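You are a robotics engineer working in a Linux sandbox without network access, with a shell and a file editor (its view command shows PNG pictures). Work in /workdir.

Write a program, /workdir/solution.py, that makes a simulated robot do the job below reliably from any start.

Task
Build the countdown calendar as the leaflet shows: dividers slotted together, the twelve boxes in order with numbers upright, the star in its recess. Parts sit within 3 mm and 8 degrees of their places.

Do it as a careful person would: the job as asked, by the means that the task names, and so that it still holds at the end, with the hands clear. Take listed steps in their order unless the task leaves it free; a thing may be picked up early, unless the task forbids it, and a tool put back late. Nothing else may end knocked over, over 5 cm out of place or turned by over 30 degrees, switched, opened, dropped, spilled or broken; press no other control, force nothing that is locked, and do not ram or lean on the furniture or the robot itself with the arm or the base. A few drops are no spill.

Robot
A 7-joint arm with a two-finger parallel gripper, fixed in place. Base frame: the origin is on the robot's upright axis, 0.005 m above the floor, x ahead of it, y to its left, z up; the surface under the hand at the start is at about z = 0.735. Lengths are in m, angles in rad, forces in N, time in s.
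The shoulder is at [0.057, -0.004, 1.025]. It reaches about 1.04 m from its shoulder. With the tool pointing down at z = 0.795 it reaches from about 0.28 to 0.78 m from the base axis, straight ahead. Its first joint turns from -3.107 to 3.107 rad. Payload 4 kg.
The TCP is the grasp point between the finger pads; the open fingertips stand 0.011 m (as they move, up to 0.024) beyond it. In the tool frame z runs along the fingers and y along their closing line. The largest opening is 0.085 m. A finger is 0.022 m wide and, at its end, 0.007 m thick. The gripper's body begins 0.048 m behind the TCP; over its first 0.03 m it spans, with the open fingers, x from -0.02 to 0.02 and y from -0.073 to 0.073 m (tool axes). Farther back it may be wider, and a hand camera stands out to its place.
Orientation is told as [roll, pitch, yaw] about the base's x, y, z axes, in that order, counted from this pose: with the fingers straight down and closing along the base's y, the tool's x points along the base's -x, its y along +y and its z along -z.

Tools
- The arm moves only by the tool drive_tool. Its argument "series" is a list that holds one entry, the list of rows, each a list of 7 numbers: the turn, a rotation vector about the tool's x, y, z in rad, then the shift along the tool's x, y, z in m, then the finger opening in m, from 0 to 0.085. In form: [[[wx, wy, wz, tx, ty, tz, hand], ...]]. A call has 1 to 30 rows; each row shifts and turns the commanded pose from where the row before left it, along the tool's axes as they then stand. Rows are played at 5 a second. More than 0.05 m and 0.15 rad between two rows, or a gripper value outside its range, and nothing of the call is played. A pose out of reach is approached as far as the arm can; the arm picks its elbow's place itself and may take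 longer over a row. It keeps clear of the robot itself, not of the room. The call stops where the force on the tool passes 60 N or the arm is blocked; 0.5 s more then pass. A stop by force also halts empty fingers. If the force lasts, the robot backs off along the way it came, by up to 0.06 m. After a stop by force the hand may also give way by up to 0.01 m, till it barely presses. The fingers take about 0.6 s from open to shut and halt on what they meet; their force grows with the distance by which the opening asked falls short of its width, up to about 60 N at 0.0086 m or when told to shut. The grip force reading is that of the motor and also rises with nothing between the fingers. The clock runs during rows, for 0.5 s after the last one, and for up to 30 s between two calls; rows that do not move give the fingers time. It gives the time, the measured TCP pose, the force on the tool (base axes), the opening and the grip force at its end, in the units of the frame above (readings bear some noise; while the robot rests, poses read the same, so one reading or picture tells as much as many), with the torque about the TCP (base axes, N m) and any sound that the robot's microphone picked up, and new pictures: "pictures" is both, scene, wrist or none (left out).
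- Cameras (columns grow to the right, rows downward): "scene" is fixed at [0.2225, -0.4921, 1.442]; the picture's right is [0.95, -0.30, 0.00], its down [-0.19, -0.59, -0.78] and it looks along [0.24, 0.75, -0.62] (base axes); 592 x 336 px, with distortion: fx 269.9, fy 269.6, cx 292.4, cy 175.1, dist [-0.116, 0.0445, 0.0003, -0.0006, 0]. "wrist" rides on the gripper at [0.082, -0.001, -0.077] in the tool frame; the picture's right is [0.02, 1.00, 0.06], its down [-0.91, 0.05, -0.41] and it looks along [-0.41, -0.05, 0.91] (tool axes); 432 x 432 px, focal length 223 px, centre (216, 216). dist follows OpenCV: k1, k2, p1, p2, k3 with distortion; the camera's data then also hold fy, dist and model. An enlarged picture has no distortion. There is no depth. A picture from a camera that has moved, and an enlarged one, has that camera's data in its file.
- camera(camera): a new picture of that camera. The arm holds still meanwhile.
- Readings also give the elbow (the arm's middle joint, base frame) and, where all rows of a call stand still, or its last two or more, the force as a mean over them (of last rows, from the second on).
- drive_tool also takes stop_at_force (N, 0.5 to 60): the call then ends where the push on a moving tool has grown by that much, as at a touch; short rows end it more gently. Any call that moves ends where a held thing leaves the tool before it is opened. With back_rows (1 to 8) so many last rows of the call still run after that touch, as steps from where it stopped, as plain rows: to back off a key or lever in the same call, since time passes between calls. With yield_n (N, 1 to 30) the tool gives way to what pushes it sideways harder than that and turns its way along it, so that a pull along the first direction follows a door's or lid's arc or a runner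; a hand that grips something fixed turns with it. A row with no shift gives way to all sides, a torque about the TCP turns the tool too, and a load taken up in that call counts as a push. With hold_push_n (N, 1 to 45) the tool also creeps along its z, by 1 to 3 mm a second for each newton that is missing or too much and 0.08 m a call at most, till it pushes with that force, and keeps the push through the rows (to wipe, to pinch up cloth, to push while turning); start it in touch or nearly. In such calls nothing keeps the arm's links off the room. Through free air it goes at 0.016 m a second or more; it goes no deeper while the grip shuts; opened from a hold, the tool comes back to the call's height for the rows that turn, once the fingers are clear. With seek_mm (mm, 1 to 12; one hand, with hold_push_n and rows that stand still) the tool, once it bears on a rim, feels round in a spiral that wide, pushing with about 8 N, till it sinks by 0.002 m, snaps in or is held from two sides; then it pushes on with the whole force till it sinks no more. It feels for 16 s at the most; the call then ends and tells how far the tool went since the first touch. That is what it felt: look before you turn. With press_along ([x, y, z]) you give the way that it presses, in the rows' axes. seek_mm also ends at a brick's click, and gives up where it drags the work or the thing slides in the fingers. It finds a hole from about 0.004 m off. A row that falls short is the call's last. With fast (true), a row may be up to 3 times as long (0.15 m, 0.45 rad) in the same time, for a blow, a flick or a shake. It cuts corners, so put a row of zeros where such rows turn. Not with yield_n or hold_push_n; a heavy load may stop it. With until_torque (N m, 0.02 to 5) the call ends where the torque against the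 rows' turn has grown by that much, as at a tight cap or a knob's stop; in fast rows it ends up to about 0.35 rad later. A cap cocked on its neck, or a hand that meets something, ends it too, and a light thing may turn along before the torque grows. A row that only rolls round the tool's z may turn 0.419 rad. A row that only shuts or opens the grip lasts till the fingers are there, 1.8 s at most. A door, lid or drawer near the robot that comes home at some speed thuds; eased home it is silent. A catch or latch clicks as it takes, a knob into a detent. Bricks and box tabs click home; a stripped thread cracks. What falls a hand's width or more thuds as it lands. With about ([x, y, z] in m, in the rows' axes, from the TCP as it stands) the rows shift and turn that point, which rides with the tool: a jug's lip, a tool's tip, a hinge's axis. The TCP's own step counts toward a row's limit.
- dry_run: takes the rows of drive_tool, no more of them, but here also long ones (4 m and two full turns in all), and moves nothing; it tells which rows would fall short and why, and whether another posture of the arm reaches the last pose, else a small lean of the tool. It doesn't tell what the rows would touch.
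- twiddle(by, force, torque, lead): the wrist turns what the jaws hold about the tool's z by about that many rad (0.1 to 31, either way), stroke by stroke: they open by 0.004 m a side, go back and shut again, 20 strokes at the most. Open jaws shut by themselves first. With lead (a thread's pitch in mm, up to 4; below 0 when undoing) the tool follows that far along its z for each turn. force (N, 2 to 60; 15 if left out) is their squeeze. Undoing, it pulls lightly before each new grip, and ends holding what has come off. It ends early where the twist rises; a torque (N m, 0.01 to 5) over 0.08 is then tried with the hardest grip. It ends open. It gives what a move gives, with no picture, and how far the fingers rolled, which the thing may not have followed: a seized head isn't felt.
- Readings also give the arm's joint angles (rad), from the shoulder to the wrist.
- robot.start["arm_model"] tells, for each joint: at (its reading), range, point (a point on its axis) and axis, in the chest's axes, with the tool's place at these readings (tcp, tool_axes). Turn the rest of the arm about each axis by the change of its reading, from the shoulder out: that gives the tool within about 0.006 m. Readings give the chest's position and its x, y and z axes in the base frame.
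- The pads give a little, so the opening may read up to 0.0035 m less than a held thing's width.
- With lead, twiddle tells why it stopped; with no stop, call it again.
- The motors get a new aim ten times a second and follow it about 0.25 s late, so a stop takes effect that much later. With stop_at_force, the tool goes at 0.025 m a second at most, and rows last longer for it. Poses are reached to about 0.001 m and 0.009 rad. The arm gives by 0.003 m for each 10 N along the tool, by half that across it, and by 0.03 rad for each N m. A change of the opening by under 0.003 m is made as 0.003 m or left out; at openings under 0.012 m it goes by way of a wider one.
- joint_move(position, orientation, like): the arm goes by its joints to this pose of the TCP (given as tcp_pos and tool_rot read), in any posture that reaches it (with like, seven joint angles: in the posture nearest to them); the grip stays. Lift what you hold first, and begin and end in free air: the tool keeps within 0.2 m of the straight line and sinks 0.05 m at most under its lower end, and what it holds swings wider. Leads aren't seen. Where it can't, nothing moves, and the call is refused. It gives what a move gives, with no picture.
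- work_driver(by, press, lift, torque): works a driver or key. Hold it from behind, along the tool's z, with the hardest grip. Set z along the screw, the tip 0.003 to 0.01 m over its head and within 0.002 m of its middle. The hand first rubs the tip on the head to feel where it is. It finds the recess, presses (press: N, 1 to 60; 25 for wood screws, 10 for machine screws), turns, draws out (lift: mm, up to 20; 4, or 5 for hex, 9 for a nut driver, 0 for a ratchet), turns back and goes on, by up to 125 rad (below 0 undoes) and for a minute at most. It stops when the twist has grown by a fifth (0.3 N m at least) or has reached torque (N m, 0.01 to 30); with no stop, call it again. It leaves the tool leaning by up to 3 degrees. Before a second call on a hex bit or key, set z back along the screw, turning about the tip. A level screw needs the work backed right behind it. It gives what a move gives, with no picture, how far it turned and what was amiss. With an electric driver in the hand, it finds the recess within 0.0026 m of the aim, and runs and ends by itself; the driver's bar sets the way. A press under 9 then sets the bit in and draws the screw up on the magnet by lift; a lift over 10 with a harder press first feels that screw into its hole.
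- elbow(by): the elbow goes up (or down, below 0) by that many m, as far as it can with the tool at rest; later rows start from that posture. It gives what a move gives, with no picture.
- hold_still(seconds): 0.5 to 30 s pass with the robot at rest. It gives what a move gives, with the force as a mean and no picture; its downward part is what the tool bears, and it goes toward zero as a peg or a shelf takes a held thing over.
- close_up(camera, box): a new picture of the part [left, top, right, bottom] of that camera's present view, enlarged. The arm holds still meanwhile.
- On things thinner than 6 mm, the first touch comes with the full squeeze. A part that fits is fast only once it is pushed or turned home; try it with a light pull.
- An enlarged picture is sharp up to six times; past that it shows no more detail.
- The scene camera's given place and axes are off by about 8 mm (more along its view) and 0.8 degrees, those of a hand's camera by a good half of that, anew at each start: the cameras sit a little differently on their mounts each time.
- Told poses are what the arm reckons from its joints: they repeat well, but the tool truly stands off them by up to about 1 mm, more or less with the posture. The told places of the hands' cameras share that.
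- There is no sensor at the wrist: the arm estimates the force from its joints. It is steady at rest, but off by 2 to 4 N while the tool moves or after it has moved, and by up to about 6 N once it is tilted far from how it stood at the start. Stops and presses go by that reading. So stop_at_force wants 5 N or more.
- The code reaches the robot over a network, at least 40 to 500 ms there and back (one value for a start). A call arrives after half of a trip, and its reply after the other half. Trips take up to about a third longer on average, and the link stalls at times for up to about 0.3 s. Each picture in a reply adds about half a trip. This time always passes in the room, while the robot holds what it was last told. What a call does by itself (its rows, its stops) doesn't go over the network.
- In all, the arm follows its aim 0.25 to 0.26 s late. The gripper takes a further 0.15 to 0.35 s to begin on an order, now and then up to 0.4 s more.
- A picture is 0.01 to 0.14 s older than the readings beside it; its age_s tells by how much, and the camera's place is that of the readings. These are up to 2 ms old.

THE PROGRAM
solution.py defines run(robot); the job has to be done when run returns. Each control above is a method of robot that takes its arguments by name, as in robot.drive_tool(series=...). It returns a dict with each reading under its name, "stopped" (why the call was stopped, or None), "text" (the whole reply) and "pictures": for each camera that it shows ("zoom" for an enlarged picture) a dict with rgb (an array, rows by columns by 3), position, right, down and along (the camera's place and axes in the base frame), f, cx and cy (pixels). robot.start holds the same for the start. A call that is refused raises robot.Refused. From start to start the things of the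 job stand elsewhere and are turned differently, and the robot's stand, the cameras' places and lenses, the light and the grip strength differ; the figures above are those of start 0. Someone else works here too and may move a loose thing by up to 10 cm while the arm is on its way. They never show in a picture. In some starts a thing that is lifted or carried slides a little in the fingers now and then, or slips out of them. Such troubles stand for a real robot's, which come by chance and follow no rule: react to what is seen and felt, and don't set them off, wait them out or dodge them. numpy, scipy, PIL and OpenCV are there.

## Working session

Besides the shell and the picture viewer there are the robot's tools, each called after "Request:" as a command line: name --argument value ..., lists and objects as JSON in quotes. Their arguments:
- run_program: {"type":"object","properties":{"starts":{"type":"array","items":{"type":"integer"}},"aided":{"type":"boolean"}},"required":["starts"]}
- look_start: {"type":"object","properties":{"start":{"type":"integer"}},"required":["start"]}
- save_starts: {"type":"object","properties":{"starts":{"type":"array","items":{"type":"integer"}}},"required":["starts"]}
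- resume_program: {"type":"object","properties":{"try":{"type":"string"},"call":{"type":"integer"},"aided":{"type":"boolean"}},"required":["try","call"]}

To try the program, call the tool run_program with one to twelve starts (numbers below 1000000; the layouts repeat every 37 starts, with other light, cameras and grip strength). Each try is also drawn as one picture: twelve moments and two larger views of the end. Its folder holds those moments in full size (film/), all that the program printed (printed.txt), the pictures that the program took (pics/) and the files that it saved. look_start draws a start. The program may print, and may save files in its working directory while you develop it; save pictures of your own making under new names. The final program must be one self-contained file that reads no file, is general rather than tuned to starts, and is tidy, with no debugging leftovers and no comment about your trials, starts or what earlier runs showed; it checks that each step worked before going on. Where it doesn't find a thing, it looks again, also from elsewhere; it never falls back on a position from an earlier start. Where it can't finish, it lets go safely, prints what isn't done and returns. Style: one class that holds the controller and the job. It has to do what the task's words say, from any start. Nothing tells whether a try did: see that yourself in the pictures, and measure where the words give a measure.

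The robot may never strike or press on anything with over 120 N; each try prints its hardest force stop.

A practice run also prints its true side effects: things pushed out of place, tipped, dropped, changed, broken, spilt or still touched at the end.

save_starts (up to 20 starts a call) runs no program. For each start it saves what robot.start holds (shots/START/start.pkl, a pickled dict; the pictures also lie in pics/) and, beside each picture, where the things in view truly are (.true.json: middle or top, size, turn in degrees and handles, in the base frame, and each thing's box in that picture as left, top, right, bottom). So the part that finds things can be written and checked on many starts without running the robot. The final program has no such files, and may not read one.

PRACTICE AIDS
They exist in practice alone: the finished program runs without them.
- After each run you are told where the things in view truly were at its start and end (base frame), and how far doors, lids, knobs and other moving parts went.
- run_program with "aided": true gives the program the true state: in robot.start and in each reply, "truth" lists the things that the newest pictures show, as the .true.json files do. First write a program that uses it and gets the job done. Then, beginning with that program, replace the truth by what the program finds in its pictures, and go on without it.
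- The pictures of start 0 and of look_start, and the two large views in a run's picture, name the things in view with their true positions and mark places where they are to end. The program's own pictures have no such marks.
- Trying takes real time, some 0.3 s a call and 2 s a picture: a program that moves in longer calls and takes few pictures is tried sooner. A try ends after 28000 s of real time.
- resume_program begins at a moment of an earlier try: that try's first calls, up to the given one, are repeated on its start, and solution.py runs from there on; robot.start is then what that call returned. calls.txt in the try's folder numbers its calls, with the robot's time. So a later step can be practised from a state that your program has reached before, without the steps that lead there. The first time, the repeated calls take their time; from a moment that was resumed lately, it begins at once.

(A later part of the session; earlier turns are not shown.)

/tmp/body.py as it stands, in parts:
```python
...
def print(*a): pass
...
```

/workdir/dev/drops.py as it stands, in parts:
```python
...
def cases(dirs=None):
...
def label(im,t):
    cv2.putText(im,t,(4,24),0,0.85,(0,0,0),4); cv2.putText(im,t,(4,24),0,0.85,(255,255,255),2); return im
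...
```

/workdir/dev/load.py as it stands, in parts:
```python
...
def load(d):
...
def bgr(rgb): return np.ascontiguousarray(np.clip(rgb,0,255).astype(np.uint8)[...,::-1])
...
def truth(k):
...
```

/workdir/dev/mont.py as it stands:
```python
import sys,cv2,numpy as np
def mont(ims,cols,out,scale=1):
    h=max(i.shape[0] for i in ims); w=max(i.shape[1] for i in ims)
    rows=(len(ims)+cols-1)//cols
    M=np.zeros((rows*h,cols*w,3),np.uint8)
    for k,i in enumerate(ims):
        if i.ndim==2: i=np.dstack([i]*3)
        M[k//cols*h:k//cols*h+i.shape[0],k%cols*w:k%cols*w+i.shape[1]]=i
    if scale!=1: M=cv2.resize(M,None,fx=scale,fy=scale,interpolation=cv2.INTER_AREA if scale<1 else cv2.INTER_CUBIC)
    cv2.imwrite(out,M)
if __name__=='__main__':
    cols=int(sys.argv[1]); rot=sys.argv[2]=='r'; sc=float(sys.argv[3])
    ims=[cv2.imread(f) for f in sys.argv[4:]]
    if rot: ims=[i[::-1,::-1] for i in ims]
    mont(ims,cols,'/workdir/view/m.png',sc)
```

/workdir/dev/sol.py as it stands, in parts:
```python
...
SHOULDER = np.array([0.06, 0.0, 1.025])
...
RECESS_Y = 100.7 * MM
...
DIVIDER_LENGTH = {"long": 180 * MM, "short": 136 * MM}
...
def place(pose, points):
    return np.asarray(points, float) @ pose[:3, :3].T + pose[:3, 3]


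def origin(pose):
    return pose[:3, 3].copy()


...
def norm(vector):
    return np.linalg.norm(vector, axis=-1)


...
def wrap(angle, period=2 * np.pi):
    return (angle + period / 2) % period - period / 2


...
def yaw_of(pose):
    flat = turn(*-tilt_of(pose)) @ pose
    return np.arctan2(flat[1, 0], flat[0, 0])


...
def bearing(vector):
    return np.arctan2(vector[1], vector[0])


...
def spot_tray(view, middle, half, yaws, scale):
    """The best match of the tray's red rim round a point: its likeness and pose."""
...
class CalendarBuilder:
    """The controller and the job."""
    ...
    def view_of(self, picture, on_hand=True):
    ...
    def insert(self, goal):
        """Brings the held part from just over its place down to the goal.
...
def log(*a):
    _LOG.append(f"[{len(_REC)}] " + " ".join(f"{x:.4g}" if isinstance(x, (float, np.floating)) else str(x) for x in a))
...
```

```bash
cd /workdir && for f in seek t_seek drops x_drop hook mkres load show show2 rec ed x_skip; do echo "#### $f"; cat dev/$f.py; done; ls runs | tail -30
```

```text
#### seek
from sol import *
def subset(model, keep):
    return SimpleNamespace(**{name: values[keep] for name, values in vars(model).items()})

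def hue(rgb):
    """Colours with most of their brightness taken out."""
    logs = np.log(rgb + 25)
    return logs - 0.7 * logs.mean(-1, keepdims=True)

def clues(view, colour, blur):
    """For each pixel, how like the colour it is and which way the edges near it run."""
    smooth = cv2.GaussianBlur(view.rgb, (0, 0), 0.8)
    dx, dy = (cv2.Sobel(np.log(smooth + 40), -1, k, 1 - k) / 8 for k in (1, 0))
    xx, xy, yy = (dx * dx).sum(-1), (dx * dy).sum(-1), (dy * dy).sum(-1)
    edges = np.dstack([yy - xx, -2 * xy]) / (xx + yy + P['t'] ** 2)[..., None]
    edges = cv2.GaussianBlur(edges, (0, 0), blur) * max(1, blur / 1.5)
    like = 1 / (1 + (norm(hue(smooth) - colour) / P['c']) ** 4) / (1 + (xx + yy) / P['u'] ** 2)
    return np.dstack([cv2.GaussianBlur(like, (0, 0), blur / 2), np.tanh(edges)]).astype(np.float32)
P=dict(t=0.05,c=0.3,u=0.06,b=0.15)
def rate(views, maps, model, poses):
    """How well the model meets the clues at each of many poses."""
    total, weight = 0.0, 0.0
    for view, image in zip(views, maps):
        seen = (inverse(view.camera) @ poses).astype(np.float32)
        axes, at = seen[:, :3, :3].transpose(0, 2, 1), seen[:, None, :3, 3]
        points, inside = np.float32(model.points) @ axes + at, np.float32(model.inside) @ axes + at
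        along = np.float32(model.along) @ axes
        facing = np.clip(-((np.float32(model.normals) @ axes) * points).sum(-1) / at[..., 2] * 3, 0, 1)
        x, y = np.moveaxis(along[..., :2] * points[..., 2:] - points[..., :2] * along[..., 2:], -1, 0)
        edge, fill = (sample(image, p[..., :2] / p[..., 2:] * view.f + np.float32(view.centre)) for p in (points, inside))
        match = ((x * x - y * y) * edge[..., 1] + 2 * x * y * edge[..., 2]) / (x * x + y * y + 1e-12)
        total += (facing * fill[..., 0] * (P['b'] + match)).sum(1)
        weight += facing.sum(1)
    return total / weight

def seek(views, model, colour, low, high, steep, rng):
    middle = (model.points.min(0) + model.points.max(0)) / 2
    model = subset(model, np.linspace(0, len(model.points) - 1, 56).astype(int))
    model.points = model.points - middle
    model.inside = model.inside - middle
    density = np.mean([view.f / norm(origin(view.camera) - (low + high) / 2) for view in views])
    centres = rng.uniform(low, high, (30000, 3))
    like = np.min([sample(clues(view, colour, 10 * MM * density), project(view, centres))[:, 0] for view in views], 0)
    poses = np.tile(np.eye(4), (20000, 1, 1))
    poses[:, :3, 3] = rng.choice(centres, len(poses), p=like ** 3 / (like ** 3).sum())
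    angles = rng.uniform(-1, 1, (len(poses), 3)) * [np.pi, steep, np.pi]
    poses[:, :3, :3] = Rotation.from_euler("xyz", angles).as_matrix()
    reach = norm(np.cross(model.points[:, None], np.eye(3))).max(0)
    count = 1000
    for step in np.geomspace(5, 0.6, 14) * MM:
        maps = [clues(view, colour, max(0.7, 0.5 * step * density)) for view in views]
        scores = rate(views, maps, model, poses)
        order = np.argsort(-scores)
        cells = np.round(poses[order, :3, 3] / (6 * MM))
        poses = poses[order[np.sort(np.unique(cells, axis=0, return_index=True)[1])][:count]]
        tries = np.repeat(poses[:, None], 8000 // count, 1)
        jolt = rng.normal(0, step * 0.6, (*tries.shape[:2], 6)); jolt[:, 0] = 0
        tries[..., :3, 3] += jolt[..., :3] * [1, 1, 2]
        tries[..., :3, :3] @= Rotation.from_rotvec((jolt[..., 3:] * 1.5 / reach).reshape(-1, 3)).as_matrix().reshape(len(poses), -1, 3, 3)
        scores = rate(views, maps, model, tries.reshape(-1, 4, 4)).reshape(len(poses), -1)
        poses = tries[np.arange(len(poses)), scores.argmax(1)]
        count = int(count * 0.76)
    scores = scores.max(1)
    return [SimpleNamespace(score=scores[i], pose=poses[i] @ shift(*-middle)) for i in np.argsort(-scores)]
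#### t_seek
import sys,time; sys.path.insert(0,'/workdir/dev')
from drops import *
from seek import *
import seek as S
from multiprocessing import Pool
cv2.setNumThreads(1)
C=cases()
def body(b,kind):
    m=subset(b.models[kind],slice(None))
    if kind in DIVIDER_LENGTH: m=subset(m,abs(m.normals[:,1])>0.9)
    if kind=='box': m=subset(m,m.faces>0)
    m.inside=m.points+np.cross(m.normals,m.along)*(3*MM if kind=='star' else 4*MM)
    return m
def colour(c):
    v=[v for v in c.vs if v.call<c.call-(3 if '014' in c.d else 0) and 'look_at' in v.by and 'take' in v.by][-1]
    b=c.b
    # find the part in that look
    for l in open(c.d+'/log.txt'):
        pass
    q=[r for r in c.R['rec'][v.call:v.call+4] if r[0]=='drive_tool'][2][2]
    T=shift(*q["tcp_pos"]) @ turn(*Rotation.from_euler("xyz", q["tool_rot"]).as_rotvec()) @ DOWN
    if c.kind=='box': pts=place(T,ring(0.016,24)+[0,0,0.0255]); 
    elif c.kind=='star': pts=place(T,ring(0.005,24)+[0,0,0.0125])
    else: pts=place(T,[[x*MM,0,0.008] for x in range(-12,13)])
    return np.median(hue(sample(v.rgb,project(v,pts))),0)
def one(i):
    c=C[i]; b=c.b; t=time.time(); col=colour(c)
    low=np.r_[c.point[:2]-0.11,b.mat-0.006]; high=np.r_[c.point[:2]+0.11,b.mat+0.07]
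    r=seek(c.views,body(b,c.kind),col,low,high,0.5 if c.kind in DIVIDER_LENGTH else 0.8,np.random.default_rng(0))
    t1=time.time()-t
    F=[fit(c.views,b.models[c.kind],s.pose,[0.002]*3+[0.1,0.05,0.05],2.5*MM) for s in r[:6]]
    j=int(np.argmax([f.score*s.score for f,s in zip(F,r)])); f=F[j]
    v=c.views[1]; e=find_edges(v,b.models[c.kind],f.pose,3)
    im=draw(v,place(f.pose,b.models[c.kind].points[e.sought if e else slice(None)]),z=2)
    p=project(v,place(f.pose,[0,0,-0.015]))*2; h=250 if c.kind in DIVIDER_LENGTH else 130
    im=cv2.resize(cv2.getRectSubPix(im,(2*h,2*h),tuple(map(float,np.clip(p,h,864-h)))),(300,300),interpolation=cv2.INTER_AREA)
    return label(im,f"{i} {c.kind[0]}{c.number or ''} {r[j].score:.2f} {f.score:.2f}"),f"{i} {c.name} {t1:.1f}s {j} "+" ".join(f"{s.score:.2f}/{f.score:.2f}" for f,s in zip(F,r))
if __name__=='__main__':
    idx=[int(a) for a in sys.argv[1:]] or [i for i in range(len(C)) if i not in (6,7,8,14,15,16,20,24,26,28,37,38,41)]
    with Pool(os.cpu_count()) as p: out=p.map(one,idx,1)
    mont([o[0] for o in out],7,'/workdir/view/m.png',0.9); print(out[0][1])
#### drops
import sys,re; sys.path.insert(0,'/workdir/dev')
from load import *
def cases(dirs=None):
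    out=[]
    for d in dirs or sorted(glob.glob('/workdir/runs/017_start*'))+['/workdir/runs/014_start'+k for k in ('40','56','58','41','48')]:
        R,vs=load(d); b=builder(R); step=None; n=0
        for l in open(d+'/log.txt'):
            m=re.match(r'\[(\d+)\] (=====|DROP) (\w+) (\d+)',l)
            if m: step=(m[3],int(m[4]))
            m=re.match(r'\[(\d+)\] TROUBLE (.*?) \[(.*)\]',l)
            if m and ('slipped' in m[2] or ('014' in d and n==0)):
                n+=1; c=int(m[1]); p=np.array(m[3].split(),float)
                sv=[v for v in vs if c<v.call<c+12 and 'search' in v.by][:3]
                out.append(SimpleNamespace(d=d,b=b,R=R,vs=vs,call=c,kind=step[0],number=step[1],point=place(b.tray,p[:3]*MM),views=sv,name=f"{d[-2:]}:{c} {step[0]}{step[1] or ''}"))
    return out
def label(im,t):
    cv2.putText(im,t,(4,24),0,0.85,(0,0,0),4); cv2.putText(im,t,(4,24),0,0.85,(255,255,255),2); return im
if __name__=='__main__':
    C=cases(); print(len(C))
    mont([label(bgr(c.views[1].rgb),f"{i} "+c.name) for i,c in enumerate(C)],9,'/workdir/view/m.png',0.5)
#### x_drop

# ---- dev: open the fingers by chance while carrying
_rng=[None]; _P={"long":0.5,"short":0.5,"box":0.5,"star":0.9}; _MAXD=[1]
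_travel=CalendarBuilder.travel; _play=CalendarBuilder.play; _arm=[False]; _count={}
def _tr(self,goal,*a,**k):
    if _rng[0] is None: _rng[0]=np.random.default_rng(int(self.robot.start["pictures"]["wrist"]["rgb"].sum()))
    key=self.held and (self.held.kind,_STATE.get("step"))
    _arm[0]=bool(self.held) and _count.get(key,0)<_MAXD[0] and norm(origin(goal)-origin(self.aim))>0.08 and _rng[0].random()<_P[self.held.kind]
    if self.held: _count[key]=_count.get(key,0)+1
    return _travel(self,goal,*a,**k)
def _pl(self,poses,**o):
    if _arm[0] and self.held:
        _arm[0]=False; r=_rng[0]; n=min(len(poses)-2,26)
        k=int(r.integers(0,n)) if (self.held.kind in("box","star") or r.random()<0.5) else int(r.integers(0,2))
        log("DROP",self.held.kind,self.held.number,k,n); rows=[]
        for i,pose in enumerate(poses[:k+3]):
            step=inverse(self.aim)@pose; row=np.round([*rotvec(step),*origin(step),self.gap+(0.012 if i>=k else 0)],4)
            self.aim=self.aim@shift(*row[3:6])@turn(*row[:3]); rows.append(row.tolist())
        self.robot.drive_tool(series=[rows])
        return _play(self,[self.aim]*3)
    return _play(self,poses,**o)
CalendarBuilder.travel=_tr; CalendarBuilder.play=_pl
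_do=CalendarBuilder.do_step
def _ds(self,step,*a):
    _STATE["step"]=_STATE.get("step",0)+1; return _do(self,step,*a)
CalendarBuilder.do_step=_ds
#### hook


# ---- dev hook
import pickle as _pk, traceback as _tb, time as _tm
np.set_printoptions(precision=4, suppress=True, linewidth=200)
_LOG = []; _REC = []; _VIEWS = []; _STATE = {}
def log(*a):
    _LOG.append(f"[{len(_REC)}] " + " ".join(f"{x:.4g}" if isinstance(x, (float, np.floating)) else str(x) for x in a))
def p6(T): return np.r_[origin(T) * 1000, np.degrees(rotvec(T))].round(2)
class _Rec:
    def __init__(s, r): s.r = r; s.start = r.start; s.Refused = r.Refused
    def __getattr__(s, n):
        def f(**k):
            o = getattr(s.r, n)(**k)
            q = dict(o); q["pictures"] = {c: {a: b for a, b in p.items() if a != "rgb"} for c, p in o.get("pictures", {}).items()}
            _REC.append((n, k, q))
            if o.get("stopped"): log("STOP", o["stopped"][:90], o.get("force"), o.get("finger_gap"))
            for key in o:
                if key not in _KEYS: log("KEY", key, o[key])
            return o
        return f
_KEYS = {'stopped', 'text', 'clock', 'tcp_pos', 'tool_rot', 'force', 'wrist_torque', 'finger_gap', 'grasp_force', 'joint angles', 'elbow', "joints allow a turn about the tool's z of", 'chest position', 'chest axes', 'pictures', 'taken', 'truth', 'mean force'}
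class _K(set):
    def __contains__(s, k): return set.__contains__(s, k) or 'times; it has' in k or k.startswith('stopped in')
_KEYS = _K(_KEYS)
_view_of = CalendarBuilder.view_of
def _vo(self, picture, on_hand=True):
    import sys
    v = _view_of(self, picture, on_hand); fr = sys._getframe(1); names = []
    while fr and len(names) < 5: names.append(fr.f_code.co_name); fr = fr.f_back
    v.call = len(_REC)
    _VIEWS.append(dict(call=len(_REC), by=names, f=v.f, told=v.told, camera=v.camera, centre=v.centre, tool=v.tool, gap=self.reading["finger_gap"], fingers=cv2.imencode(".png", v.fingers)[1], sum=int(picture["rgb"].sum())))
    return v
CalendarBuilder.view_of = _vo
def run(robot):
    b = CalendarBuilder(_Rec(robot)); t0 = _tm.time()
    try:
        _main(b)
    except Exception:
        log(_tb.format_exc()); print(_tb.format_exc()[-600:])
    finally:
        log("real time", _tm.time() - t0, "cpu", _tm.process_time())
        open("log.txt", "w").write("\n".join(_LOG) + "\n")
        _pk.dump(dict(rec=_REC, views=_VIEWS, state={k: v for k, v in vars(b).items() if k in ("tray", "scale", "mount", "mount_error", "mat")}, extra=_STATE), open("rec.pkl", "wb"))
def _main(b): b.run()
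#### mkres
# mkres.py rundir body.py -> /tmp/x.py : embeds the run's state, body defines _main(b)
import sys,pickle,base64
R=pickle.load(open(sys.argv[1]+'/rec.pkl','rb'))
blob=base64.b64encode(pickle.dumps(dict(state=R['state'],extra=R['extra']))).decode()
open('/tmp/x.py','w').write(f'''
import base64
_OLD=_pk.loads(base64.b64decode("{blob}"))
def _restore(b):
    b.__dict__.update(_OLD["state"]); b.models={{k:edge_model(k,b.scale) for k in ("tray","long","short","box","star")}}
_init=CalendarBuilder.__init__
def _i(self,robot):
    robot.start=dict(robot.start); robot.start["pictures"]=robot.r.camera(camera="wrist")["pictures"]; _init(self,robot); _restore(self)
CalendarBuilder.__init__=_i
'''+open(sys.argv[2]).read())
#### load
import sys,glob,pickle,cv2,numpy as np,json,os
sys.path.insert(0,'/workdir/dev')
import sol
from sol import *
from mont import mont
def load(d):
    R=pickle.load(open(d+'/rec.pkl','rb'))
    files={}
    cache=d+'/sums.json'
    if os.path.exists(cache): files={int(k):v for k,v in json.load(open(cache)).items()}
    else:
        for f in sorted(glob.glob(d+'/pics/*.png')): files[int(cv2.imread(f).sum())]=f
        json.dump(files,open(cache,'w'))
    vs=[]
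    for m in R['views']:
        v=V(**m); v.file=files.get(m['sum']); v._fp=v.__dict__.pop('fingers'); vs.append(v)
    return R,vs
class V(SimpleNamespace):
    def __getattr__(s,n):
        if n=='rgb': s.rgb=cv2.imread(s.file)[...,::-1].astype(np.float32); return s.rgb
        if n=='fingers': s.fingers=cv2.imdecode(s._fp,0); return s.fingers
        raise AttributeError(n)
def bgr(rgb): return np.ascontiguousarray(np.clip(rgb,0,255).astype(np.uint8)[...,::-1])
def draw(v,pts,im=None,col=(255,255,0),z=2):
    if im is None: im=cv2.resize(bgr(v.rgb),None,fx=z,fy=z,interpolation=cv2.INTER_CUBIC)
    for p in project(v,np.atleast_2d(pts)): cv2.circle(im,tuple(np.int32(np.clip(p*z-0.5,-9e3,9e3)*16)),16,col,-1,cv2.LINE_AA,4)
    return im
COL='green white gold pink blue red teal cream yellow purple silver brown'.split()
def truth(k):
    T=[]
    for f in sorted(glob.glob(f'/workdir/shots/{k}/pics/*.true.json')):
        d=json.load(open(f)); L=d if isinstance(d,list) else d.get('things',d)
        for t in L:
            if not any(t['name']==u['name'] and t['centre']==u['centre'] for u in T): T.append(t)
    for t in T:
        if 'countdown box' in t['name']: t['n']=COL.index(t['name'].split()[0])+1
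    return T
def builder(R):
    b=CalendarBuilder.__new__(CalendarBuilder); b.__dict__.update(R['state']); b.loose=[]; b.held=None
    b.models={k:edge_model(k,b.scale) for k in ("tray","long","short","box","star")}
    return b
#### show
# show.py rundir cols scale call [call...]  (calls: a or a-b)
import sys; sys.path.insert(0,'/workdir/dev')
from load import *
R,vs=load(sys.argv[1]); ims=[]
for a in sys.argv[4:]:
    lo,hi=(map(int,a.split('-')) if '-' in a else (int(a),int(a)))
    for v in vs:
        if lo<=v.call<=hi and v.file:
            im=bgr(v.rgb); cv2.putText(im,f"{v.call} {v.by[1]}",(4,16),0,0.55,(0,0,0),3); cv2.putText(im,f"{v.call} {v.by[1]}",(4,16),0,0.55,(255,255,255),1); ims.append(im)
mont(ims,int(sys.argv[2]),'/workdir/view/m.png',float(sys.argv[3]))
#### show2
# show2.py runprefix cols scale start:call[-call] ...
import sys; sys.path.insert(0,'/workdir/dev')
from load import *
ims=[]
for a in sys.argv[4:]:
    k,c=a.split(':'); R,vs=load(f'/workdir/runs/{sys.argv[1]}_start{k}')
    for c in c.split(','):
        lo,hi=(map(int,c.split('-')) if '-' in c else (int(c),int(c)))
        for v in vs:
            if lo<=v.call<=hi and v.file:
                im=bgr(v.rgb); t=f"{k}:{v.call} {v.by[1]}"; cv2.putText(im,t,(4,18),0,0.65,(0,0,0),3); cv2.putText(im,t,(4,18),0,0.65,(255,255,255),1); ims.append(im)
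mont(ims,int(sys.argv[2]),'/workdir/view/m.png',float(sys.argv[3]))
#### rec
# rec.py rundir a-b ... : print calls
import sys; sys.path.insert(0,'/workdir/dev')
from load import *
R=pickle.load(open(sys.argv[1]+'/rec.pkl','rb')); tray=R['state']['tray']
def toolof(q): return shift(*q["tcp_pos"]) @ turn(*Rotation.from_euler("xyz", q["tool_rot"]).as_rotvec()) @ DOWN
for a in sys.argv[2:]:
    lo,hi=map(int,a.split('-'))
    for i in range(lo,min(hi,len(R['rec']))+1):
        n,k,q=R['rec'][i-1]
        if 'tcp_pos' in q: print(i,n[:5],len(k['series'][0]) if 'series' in k else k,q['clock'],p6(inverse(tray)@toolof(q)@DOWN).round(1),q['force'],q['wrist_torque'],q['finger_gap'],q['grasp_force'],(q['stopped'] or '')[:60],q.get('heard',''))
#### ed
def sub(f,*pairs):
    p='/workdir/src/'+f+'.py'; s=open(p).read()
    for a,b in zip(pairs[::2],pairs[1::2]):
        assert s.count(a)==1,(f,s.count(a),a[:80]); s=s.replace(a,b)
    open(p,'w').write(s)
def between(f,a,b,new):
    p='/workdir/src/'+f+'.py'; s=open(p).read(); i=s.index(a); j=s.index(b,i+1) if b else len(s)
    open(p,'w').write(s[:i]+new+s[j:])
#### x_skip
_STATE["skip"]=True
010_start8
011_start15
011_start5
011_start8
012_start0
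012_start23
012_start5
013_start0
013_start19
013_start21
013_start22
013_start23
013_start32
014_start40
014_start41
014_start48
014_start49
014_start50
014_start56
014_start57
014_start58
014_start69
015_start56
016_start56
017_start38
017_start39
017_start42
017_start43
017_start44
017_start45
```

```bash
cd /workdir
cat > /tmp/v.py <<'E'
import sys; sys.path.insert(0,'/workdir/dev')
from drops import *
C=cases()
I=[i for i,c in enumerate(C) if c.kind in DIVIDER_LENGTH]
print(I)
mont([label(bgr(C[i].views[1].rgb),f"{i} "+C[i].name) for i in I if i not in (6,7,8,14,15,16,20,24,26,28,37,38,41)],5,'/workdir/view/m.png',0.85)
E
python3 /tmp/v.py; python3 - <<'E'
import sys; sys.path.insert(0,'/workdir/dev')
from load import *
for t in truth(0): 
    if 'box' not in t['name']: print({k:v for k,v in t.items() if k!='box'})
E
```

```text
[0, 1, 2, 3, 4, 6, 7, 8, 9, 31, 32, 33, 34, 36, 37, 38, 40, 42, 43, 44, 45]
{'name': 'long divider', 'centre': [0.517, 0.401, 0.754], 'size': [0.169, 0.003, 0.028], 'yaw': 96.0, 'tilt': 0, 'foot_top_z': [0.74, 0.769]}
{'name': 'long divider', 'centre': [0.603, 0.419, 0.754], 'size': [0.169, 0.003, 0.028], 'yaw': 104.0, 'tilt': 0, 'foot_top_z': [0.74, 0.769]}
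{'name': 'short divider', 'centre': [0.576, -0.029, 0.754], 'size': [0.128, 0.003, 0.028], 'yaw': 98.0, 'tilt': 0, 'foot_top_z': [0.74, 0.769]}
{'name': 'short divider', 'centre': [0.612, -0.013, 0.754], 'size': [0.128, 0.003, 0.028], 'yaw': 98.0, 'tilt': 0, 'foot_top_z': [0.74, 0.769]}
{'name': 'short divider', 'centre': [0.654, -0.006, 0.754], 'size': [0.128, 0.003, 0.028], 'yaw': 94.0, 'tilt': 0, 'foot_top_z': [0.74, 0.769]}
```

View /workdir/view/m.png

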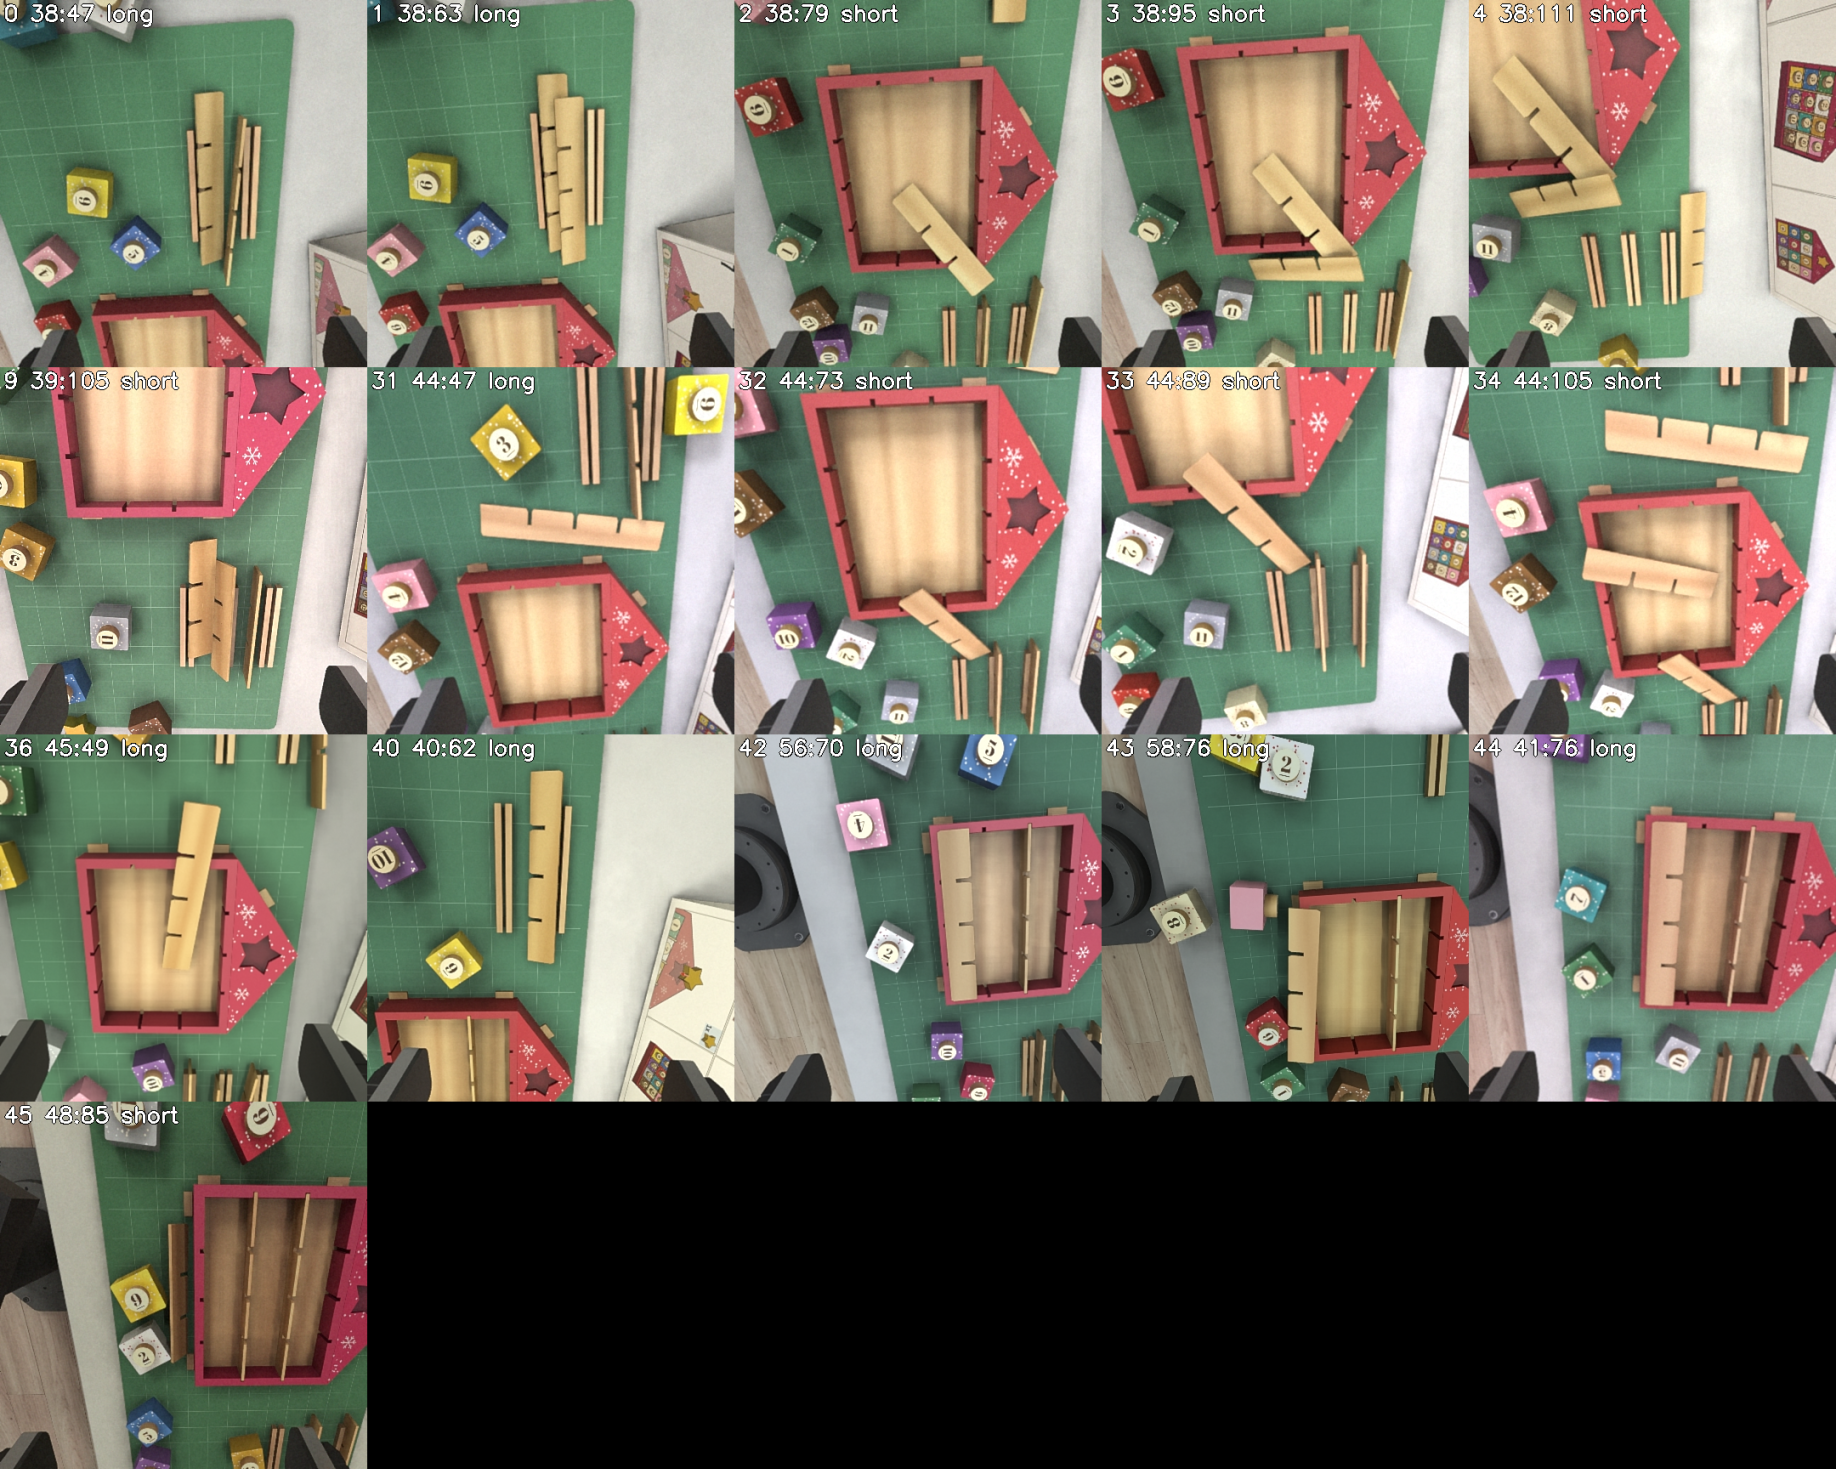

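```bash
cd /workdir && cp -r src /tmp/src_ctx3 && python3 - <<'E'
import sys,re; sys.path.insert(0,'/workdir/dev')
from load import *
S={}
rr=[]
for d in sorted(glob.glob('runs/01[347]_*')):
    R=pickle.load(open(d+'/rec.pkl','rb')); T=R['state']['tray']; s=R['state']['scale']
    g=place(T,[0,RECESS_Y*s,0]); rr.append((d[-2:],round(norm(g[:2]),2),round(np.degrees(wrap(yaw_of(T)+np.pi/2-bearing(g-SHOULDER))))))
    for l in open(d+'/log.txt'):
        m=re.match(r'\[\d+\] (loose|found) (\w+) \d+ ([\d.]+)',l)
        if m: S.setdefault((m[1],m[2]),[]).append(float(m[3]))
        m=re.match(r"\[\d+\] look \w+ \('(\w+)', \d+, (?:np.float64\()?([\d.]+)",l)
        if m: S.setdefault(('look',m[1]),[]).append(float(m[2]))
for k,v in S.items(): print(k,len(v),np.sort(v)[:8].round(2),np.median(v))
print(rr)
E
```

```text
('loose', 'star') 22 [0.64 1.   1.   1.   1.   1.   1.   1.  ] 1.0
('loose', 'box') 252 [0.9  0.92 0.92 0.92 0.92 0.93 0.93 0.94] 0.9811
('loose', 'short') 63 [0.81 0.81 0.82 0.83 0.83 0.83 0.83 0.83] 0.9018
('loose', 'long') 42 [0.62 0.75 0.79 0.81 0.81 0.82 0.82 0.83] 0.8703000000000001
('look', 'long') 64 [0.63 0.64 0.65 0.66 0.7  0.71 0.72 0.72] 0.78
('look', 'short') 92 [0.61 0.61 0.73 0.75 0.75 0.76 0.77 0.78] 0.81
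('look', 'star') 24 [0.77 0.92 0.94 0.94 0.96 0.96 0.98 0.98] 1.0
('found', 'box') 394 [0.61 0.61 0.62 0.63 0.64 0.64 0.65 0.66] 0.97485
('found', 'long') 80 [0.6  0.6  0.61 0.62 0.62 0.62 0.63 0.63] 0.76635
('found', 'short') 82 [0.6  0.61 0.61 0.61 0.61 0.62 0.62 0.62] 0.75605
('found', 'star') 19 [0.63 0.7  1.   1.   1.   1.   1.   1.  ] 1.0
[('t0', np.float64(0.64), -10), ('19', np.float64(0.73), -2), ('21', np.float64(0.78), 1), ('22', np.float64(0.67), -13), ('23', np.float64(0.61), -13), ('32', np.float64(0.74), -1), ('40', np.float64(0.73), -5), ('41', np.float64(0.74), -3), ('48', np.float64(0.6), -5), ('49', np.float64(0.74), -3), ('50', np.float64(0.72), -12), ('56', np.float64(0.73), -2), ('57', np.float64(0.71), 3), ('58', np.float64(0.78), 1), ('69', np.float64(0.74), -2), ('38', np.float64(0.66), -9), ('39', np.float64(0.69), -2), ('42', np.float64(0.63), -4), ('43', np.float64(0.68), -11), ('44', np.float64(0.69), 1), ('45', np.float64(0.63), -3)]
```

```bash
cd /workdir && cat > /tmp/v.py <<'E'
import sys,re; sys.path.insert(0,'/workdir/dev')
from load import *
print(sorted({t['name'] for k in range(37) for t in truth(k)}))
out=[]
for k in range(37):
    st=pickle.load(open(f'shots/{k}/start.pkl','rb'))
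    b=CalendarBuilder(SimpleNamespace(start=st)); v=b.view_of(st['pictures']['wrist'])
    l,g=spot_tray(v,origin(b.tool),0.45,np.radians(np.arange(-150,-20,6)),0.96)
    p=place(g,[0,RECESS_Y*0.96,0]); out.append((round(float(norm(p[:2]-[0.06,0])+0.06),3),k,round(float(l),1)))
print(sorted(out)[::-1])
E
python3 /tmp/v.py
```

```text
['blue countdown box', 'cream countdown box', 'gold countdown box', 'green countdown box', 'long divider', 'pink countdown box', 'purple countdown box', 'red countdown box', 'short divider', 'silver countdown box', 'teal countdown box', 'white countdown box', 'yellow countdown box']Traceback (most recent call last):
  File "/tmp/v.py", line 9, in <module>
    p=place(g,[0,RECESS_Y*0.96,0]); out.append((round(float(norm(p[:2]-[0.06,0])+0.06),3),k,round(float(l),1)))
  File "/workdir/dev/sol.py", line 146, in place
    return np.asarray(points, float) @ pose[:3, :3].T + pose[:3, 3]
                                       ~~~~^^^^^^^^
TypeError: 'NoneType' object is not subscriptable
```

```bash
cd /workdir && sed -i 's/^    p=place(g/    if g is None: continue\n    p=place(g/' /tmp/v.py && python3 /tmp/v.py | tail -1
```

```text
[(1.043, 1, 0.1), (1.016, 31, 0.1), (0.774, 32, 0.6), (0.764, 12, 0.5), (0.753, 19, 0.6), (0.741, 29, 0.4), (0.738, 4, 0.0), (0.737, 14, 0.3), (0.736, 13, 0.6), (0.736, 9, 0.7), (0.727, 3, 0.7), (0.713, 2, 0.6), (0.712, 22, 0.7), (0.712, 20, 0.7), (0.707, 25, 0.3), (0.706, 10, 0.7), (0.705, 17, 0.6), (0.701, 35, 0.8), (0.701, 26, 0.2), (0.697, 33, 0.7), (0.693, 6, 0.8), (0.688, 16, 0.6), (0.681, 7, 0.6), (0.665, 8, 0.6), (0.66, 27, 0.7), (0.659, 30, 0.7), (0.659, 28, 0.5), (0.657, 36, 0.6), (0.655, 5, 0.7), (0.655, 0, 0.8), (0.65, 23, 0.7), (0.642, 18, 0.7), (0.621, 15, 0.8), (0.62, 34, 0.8), (0.612, 24, 0.8), (0.594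, 11, 0.6)]
```

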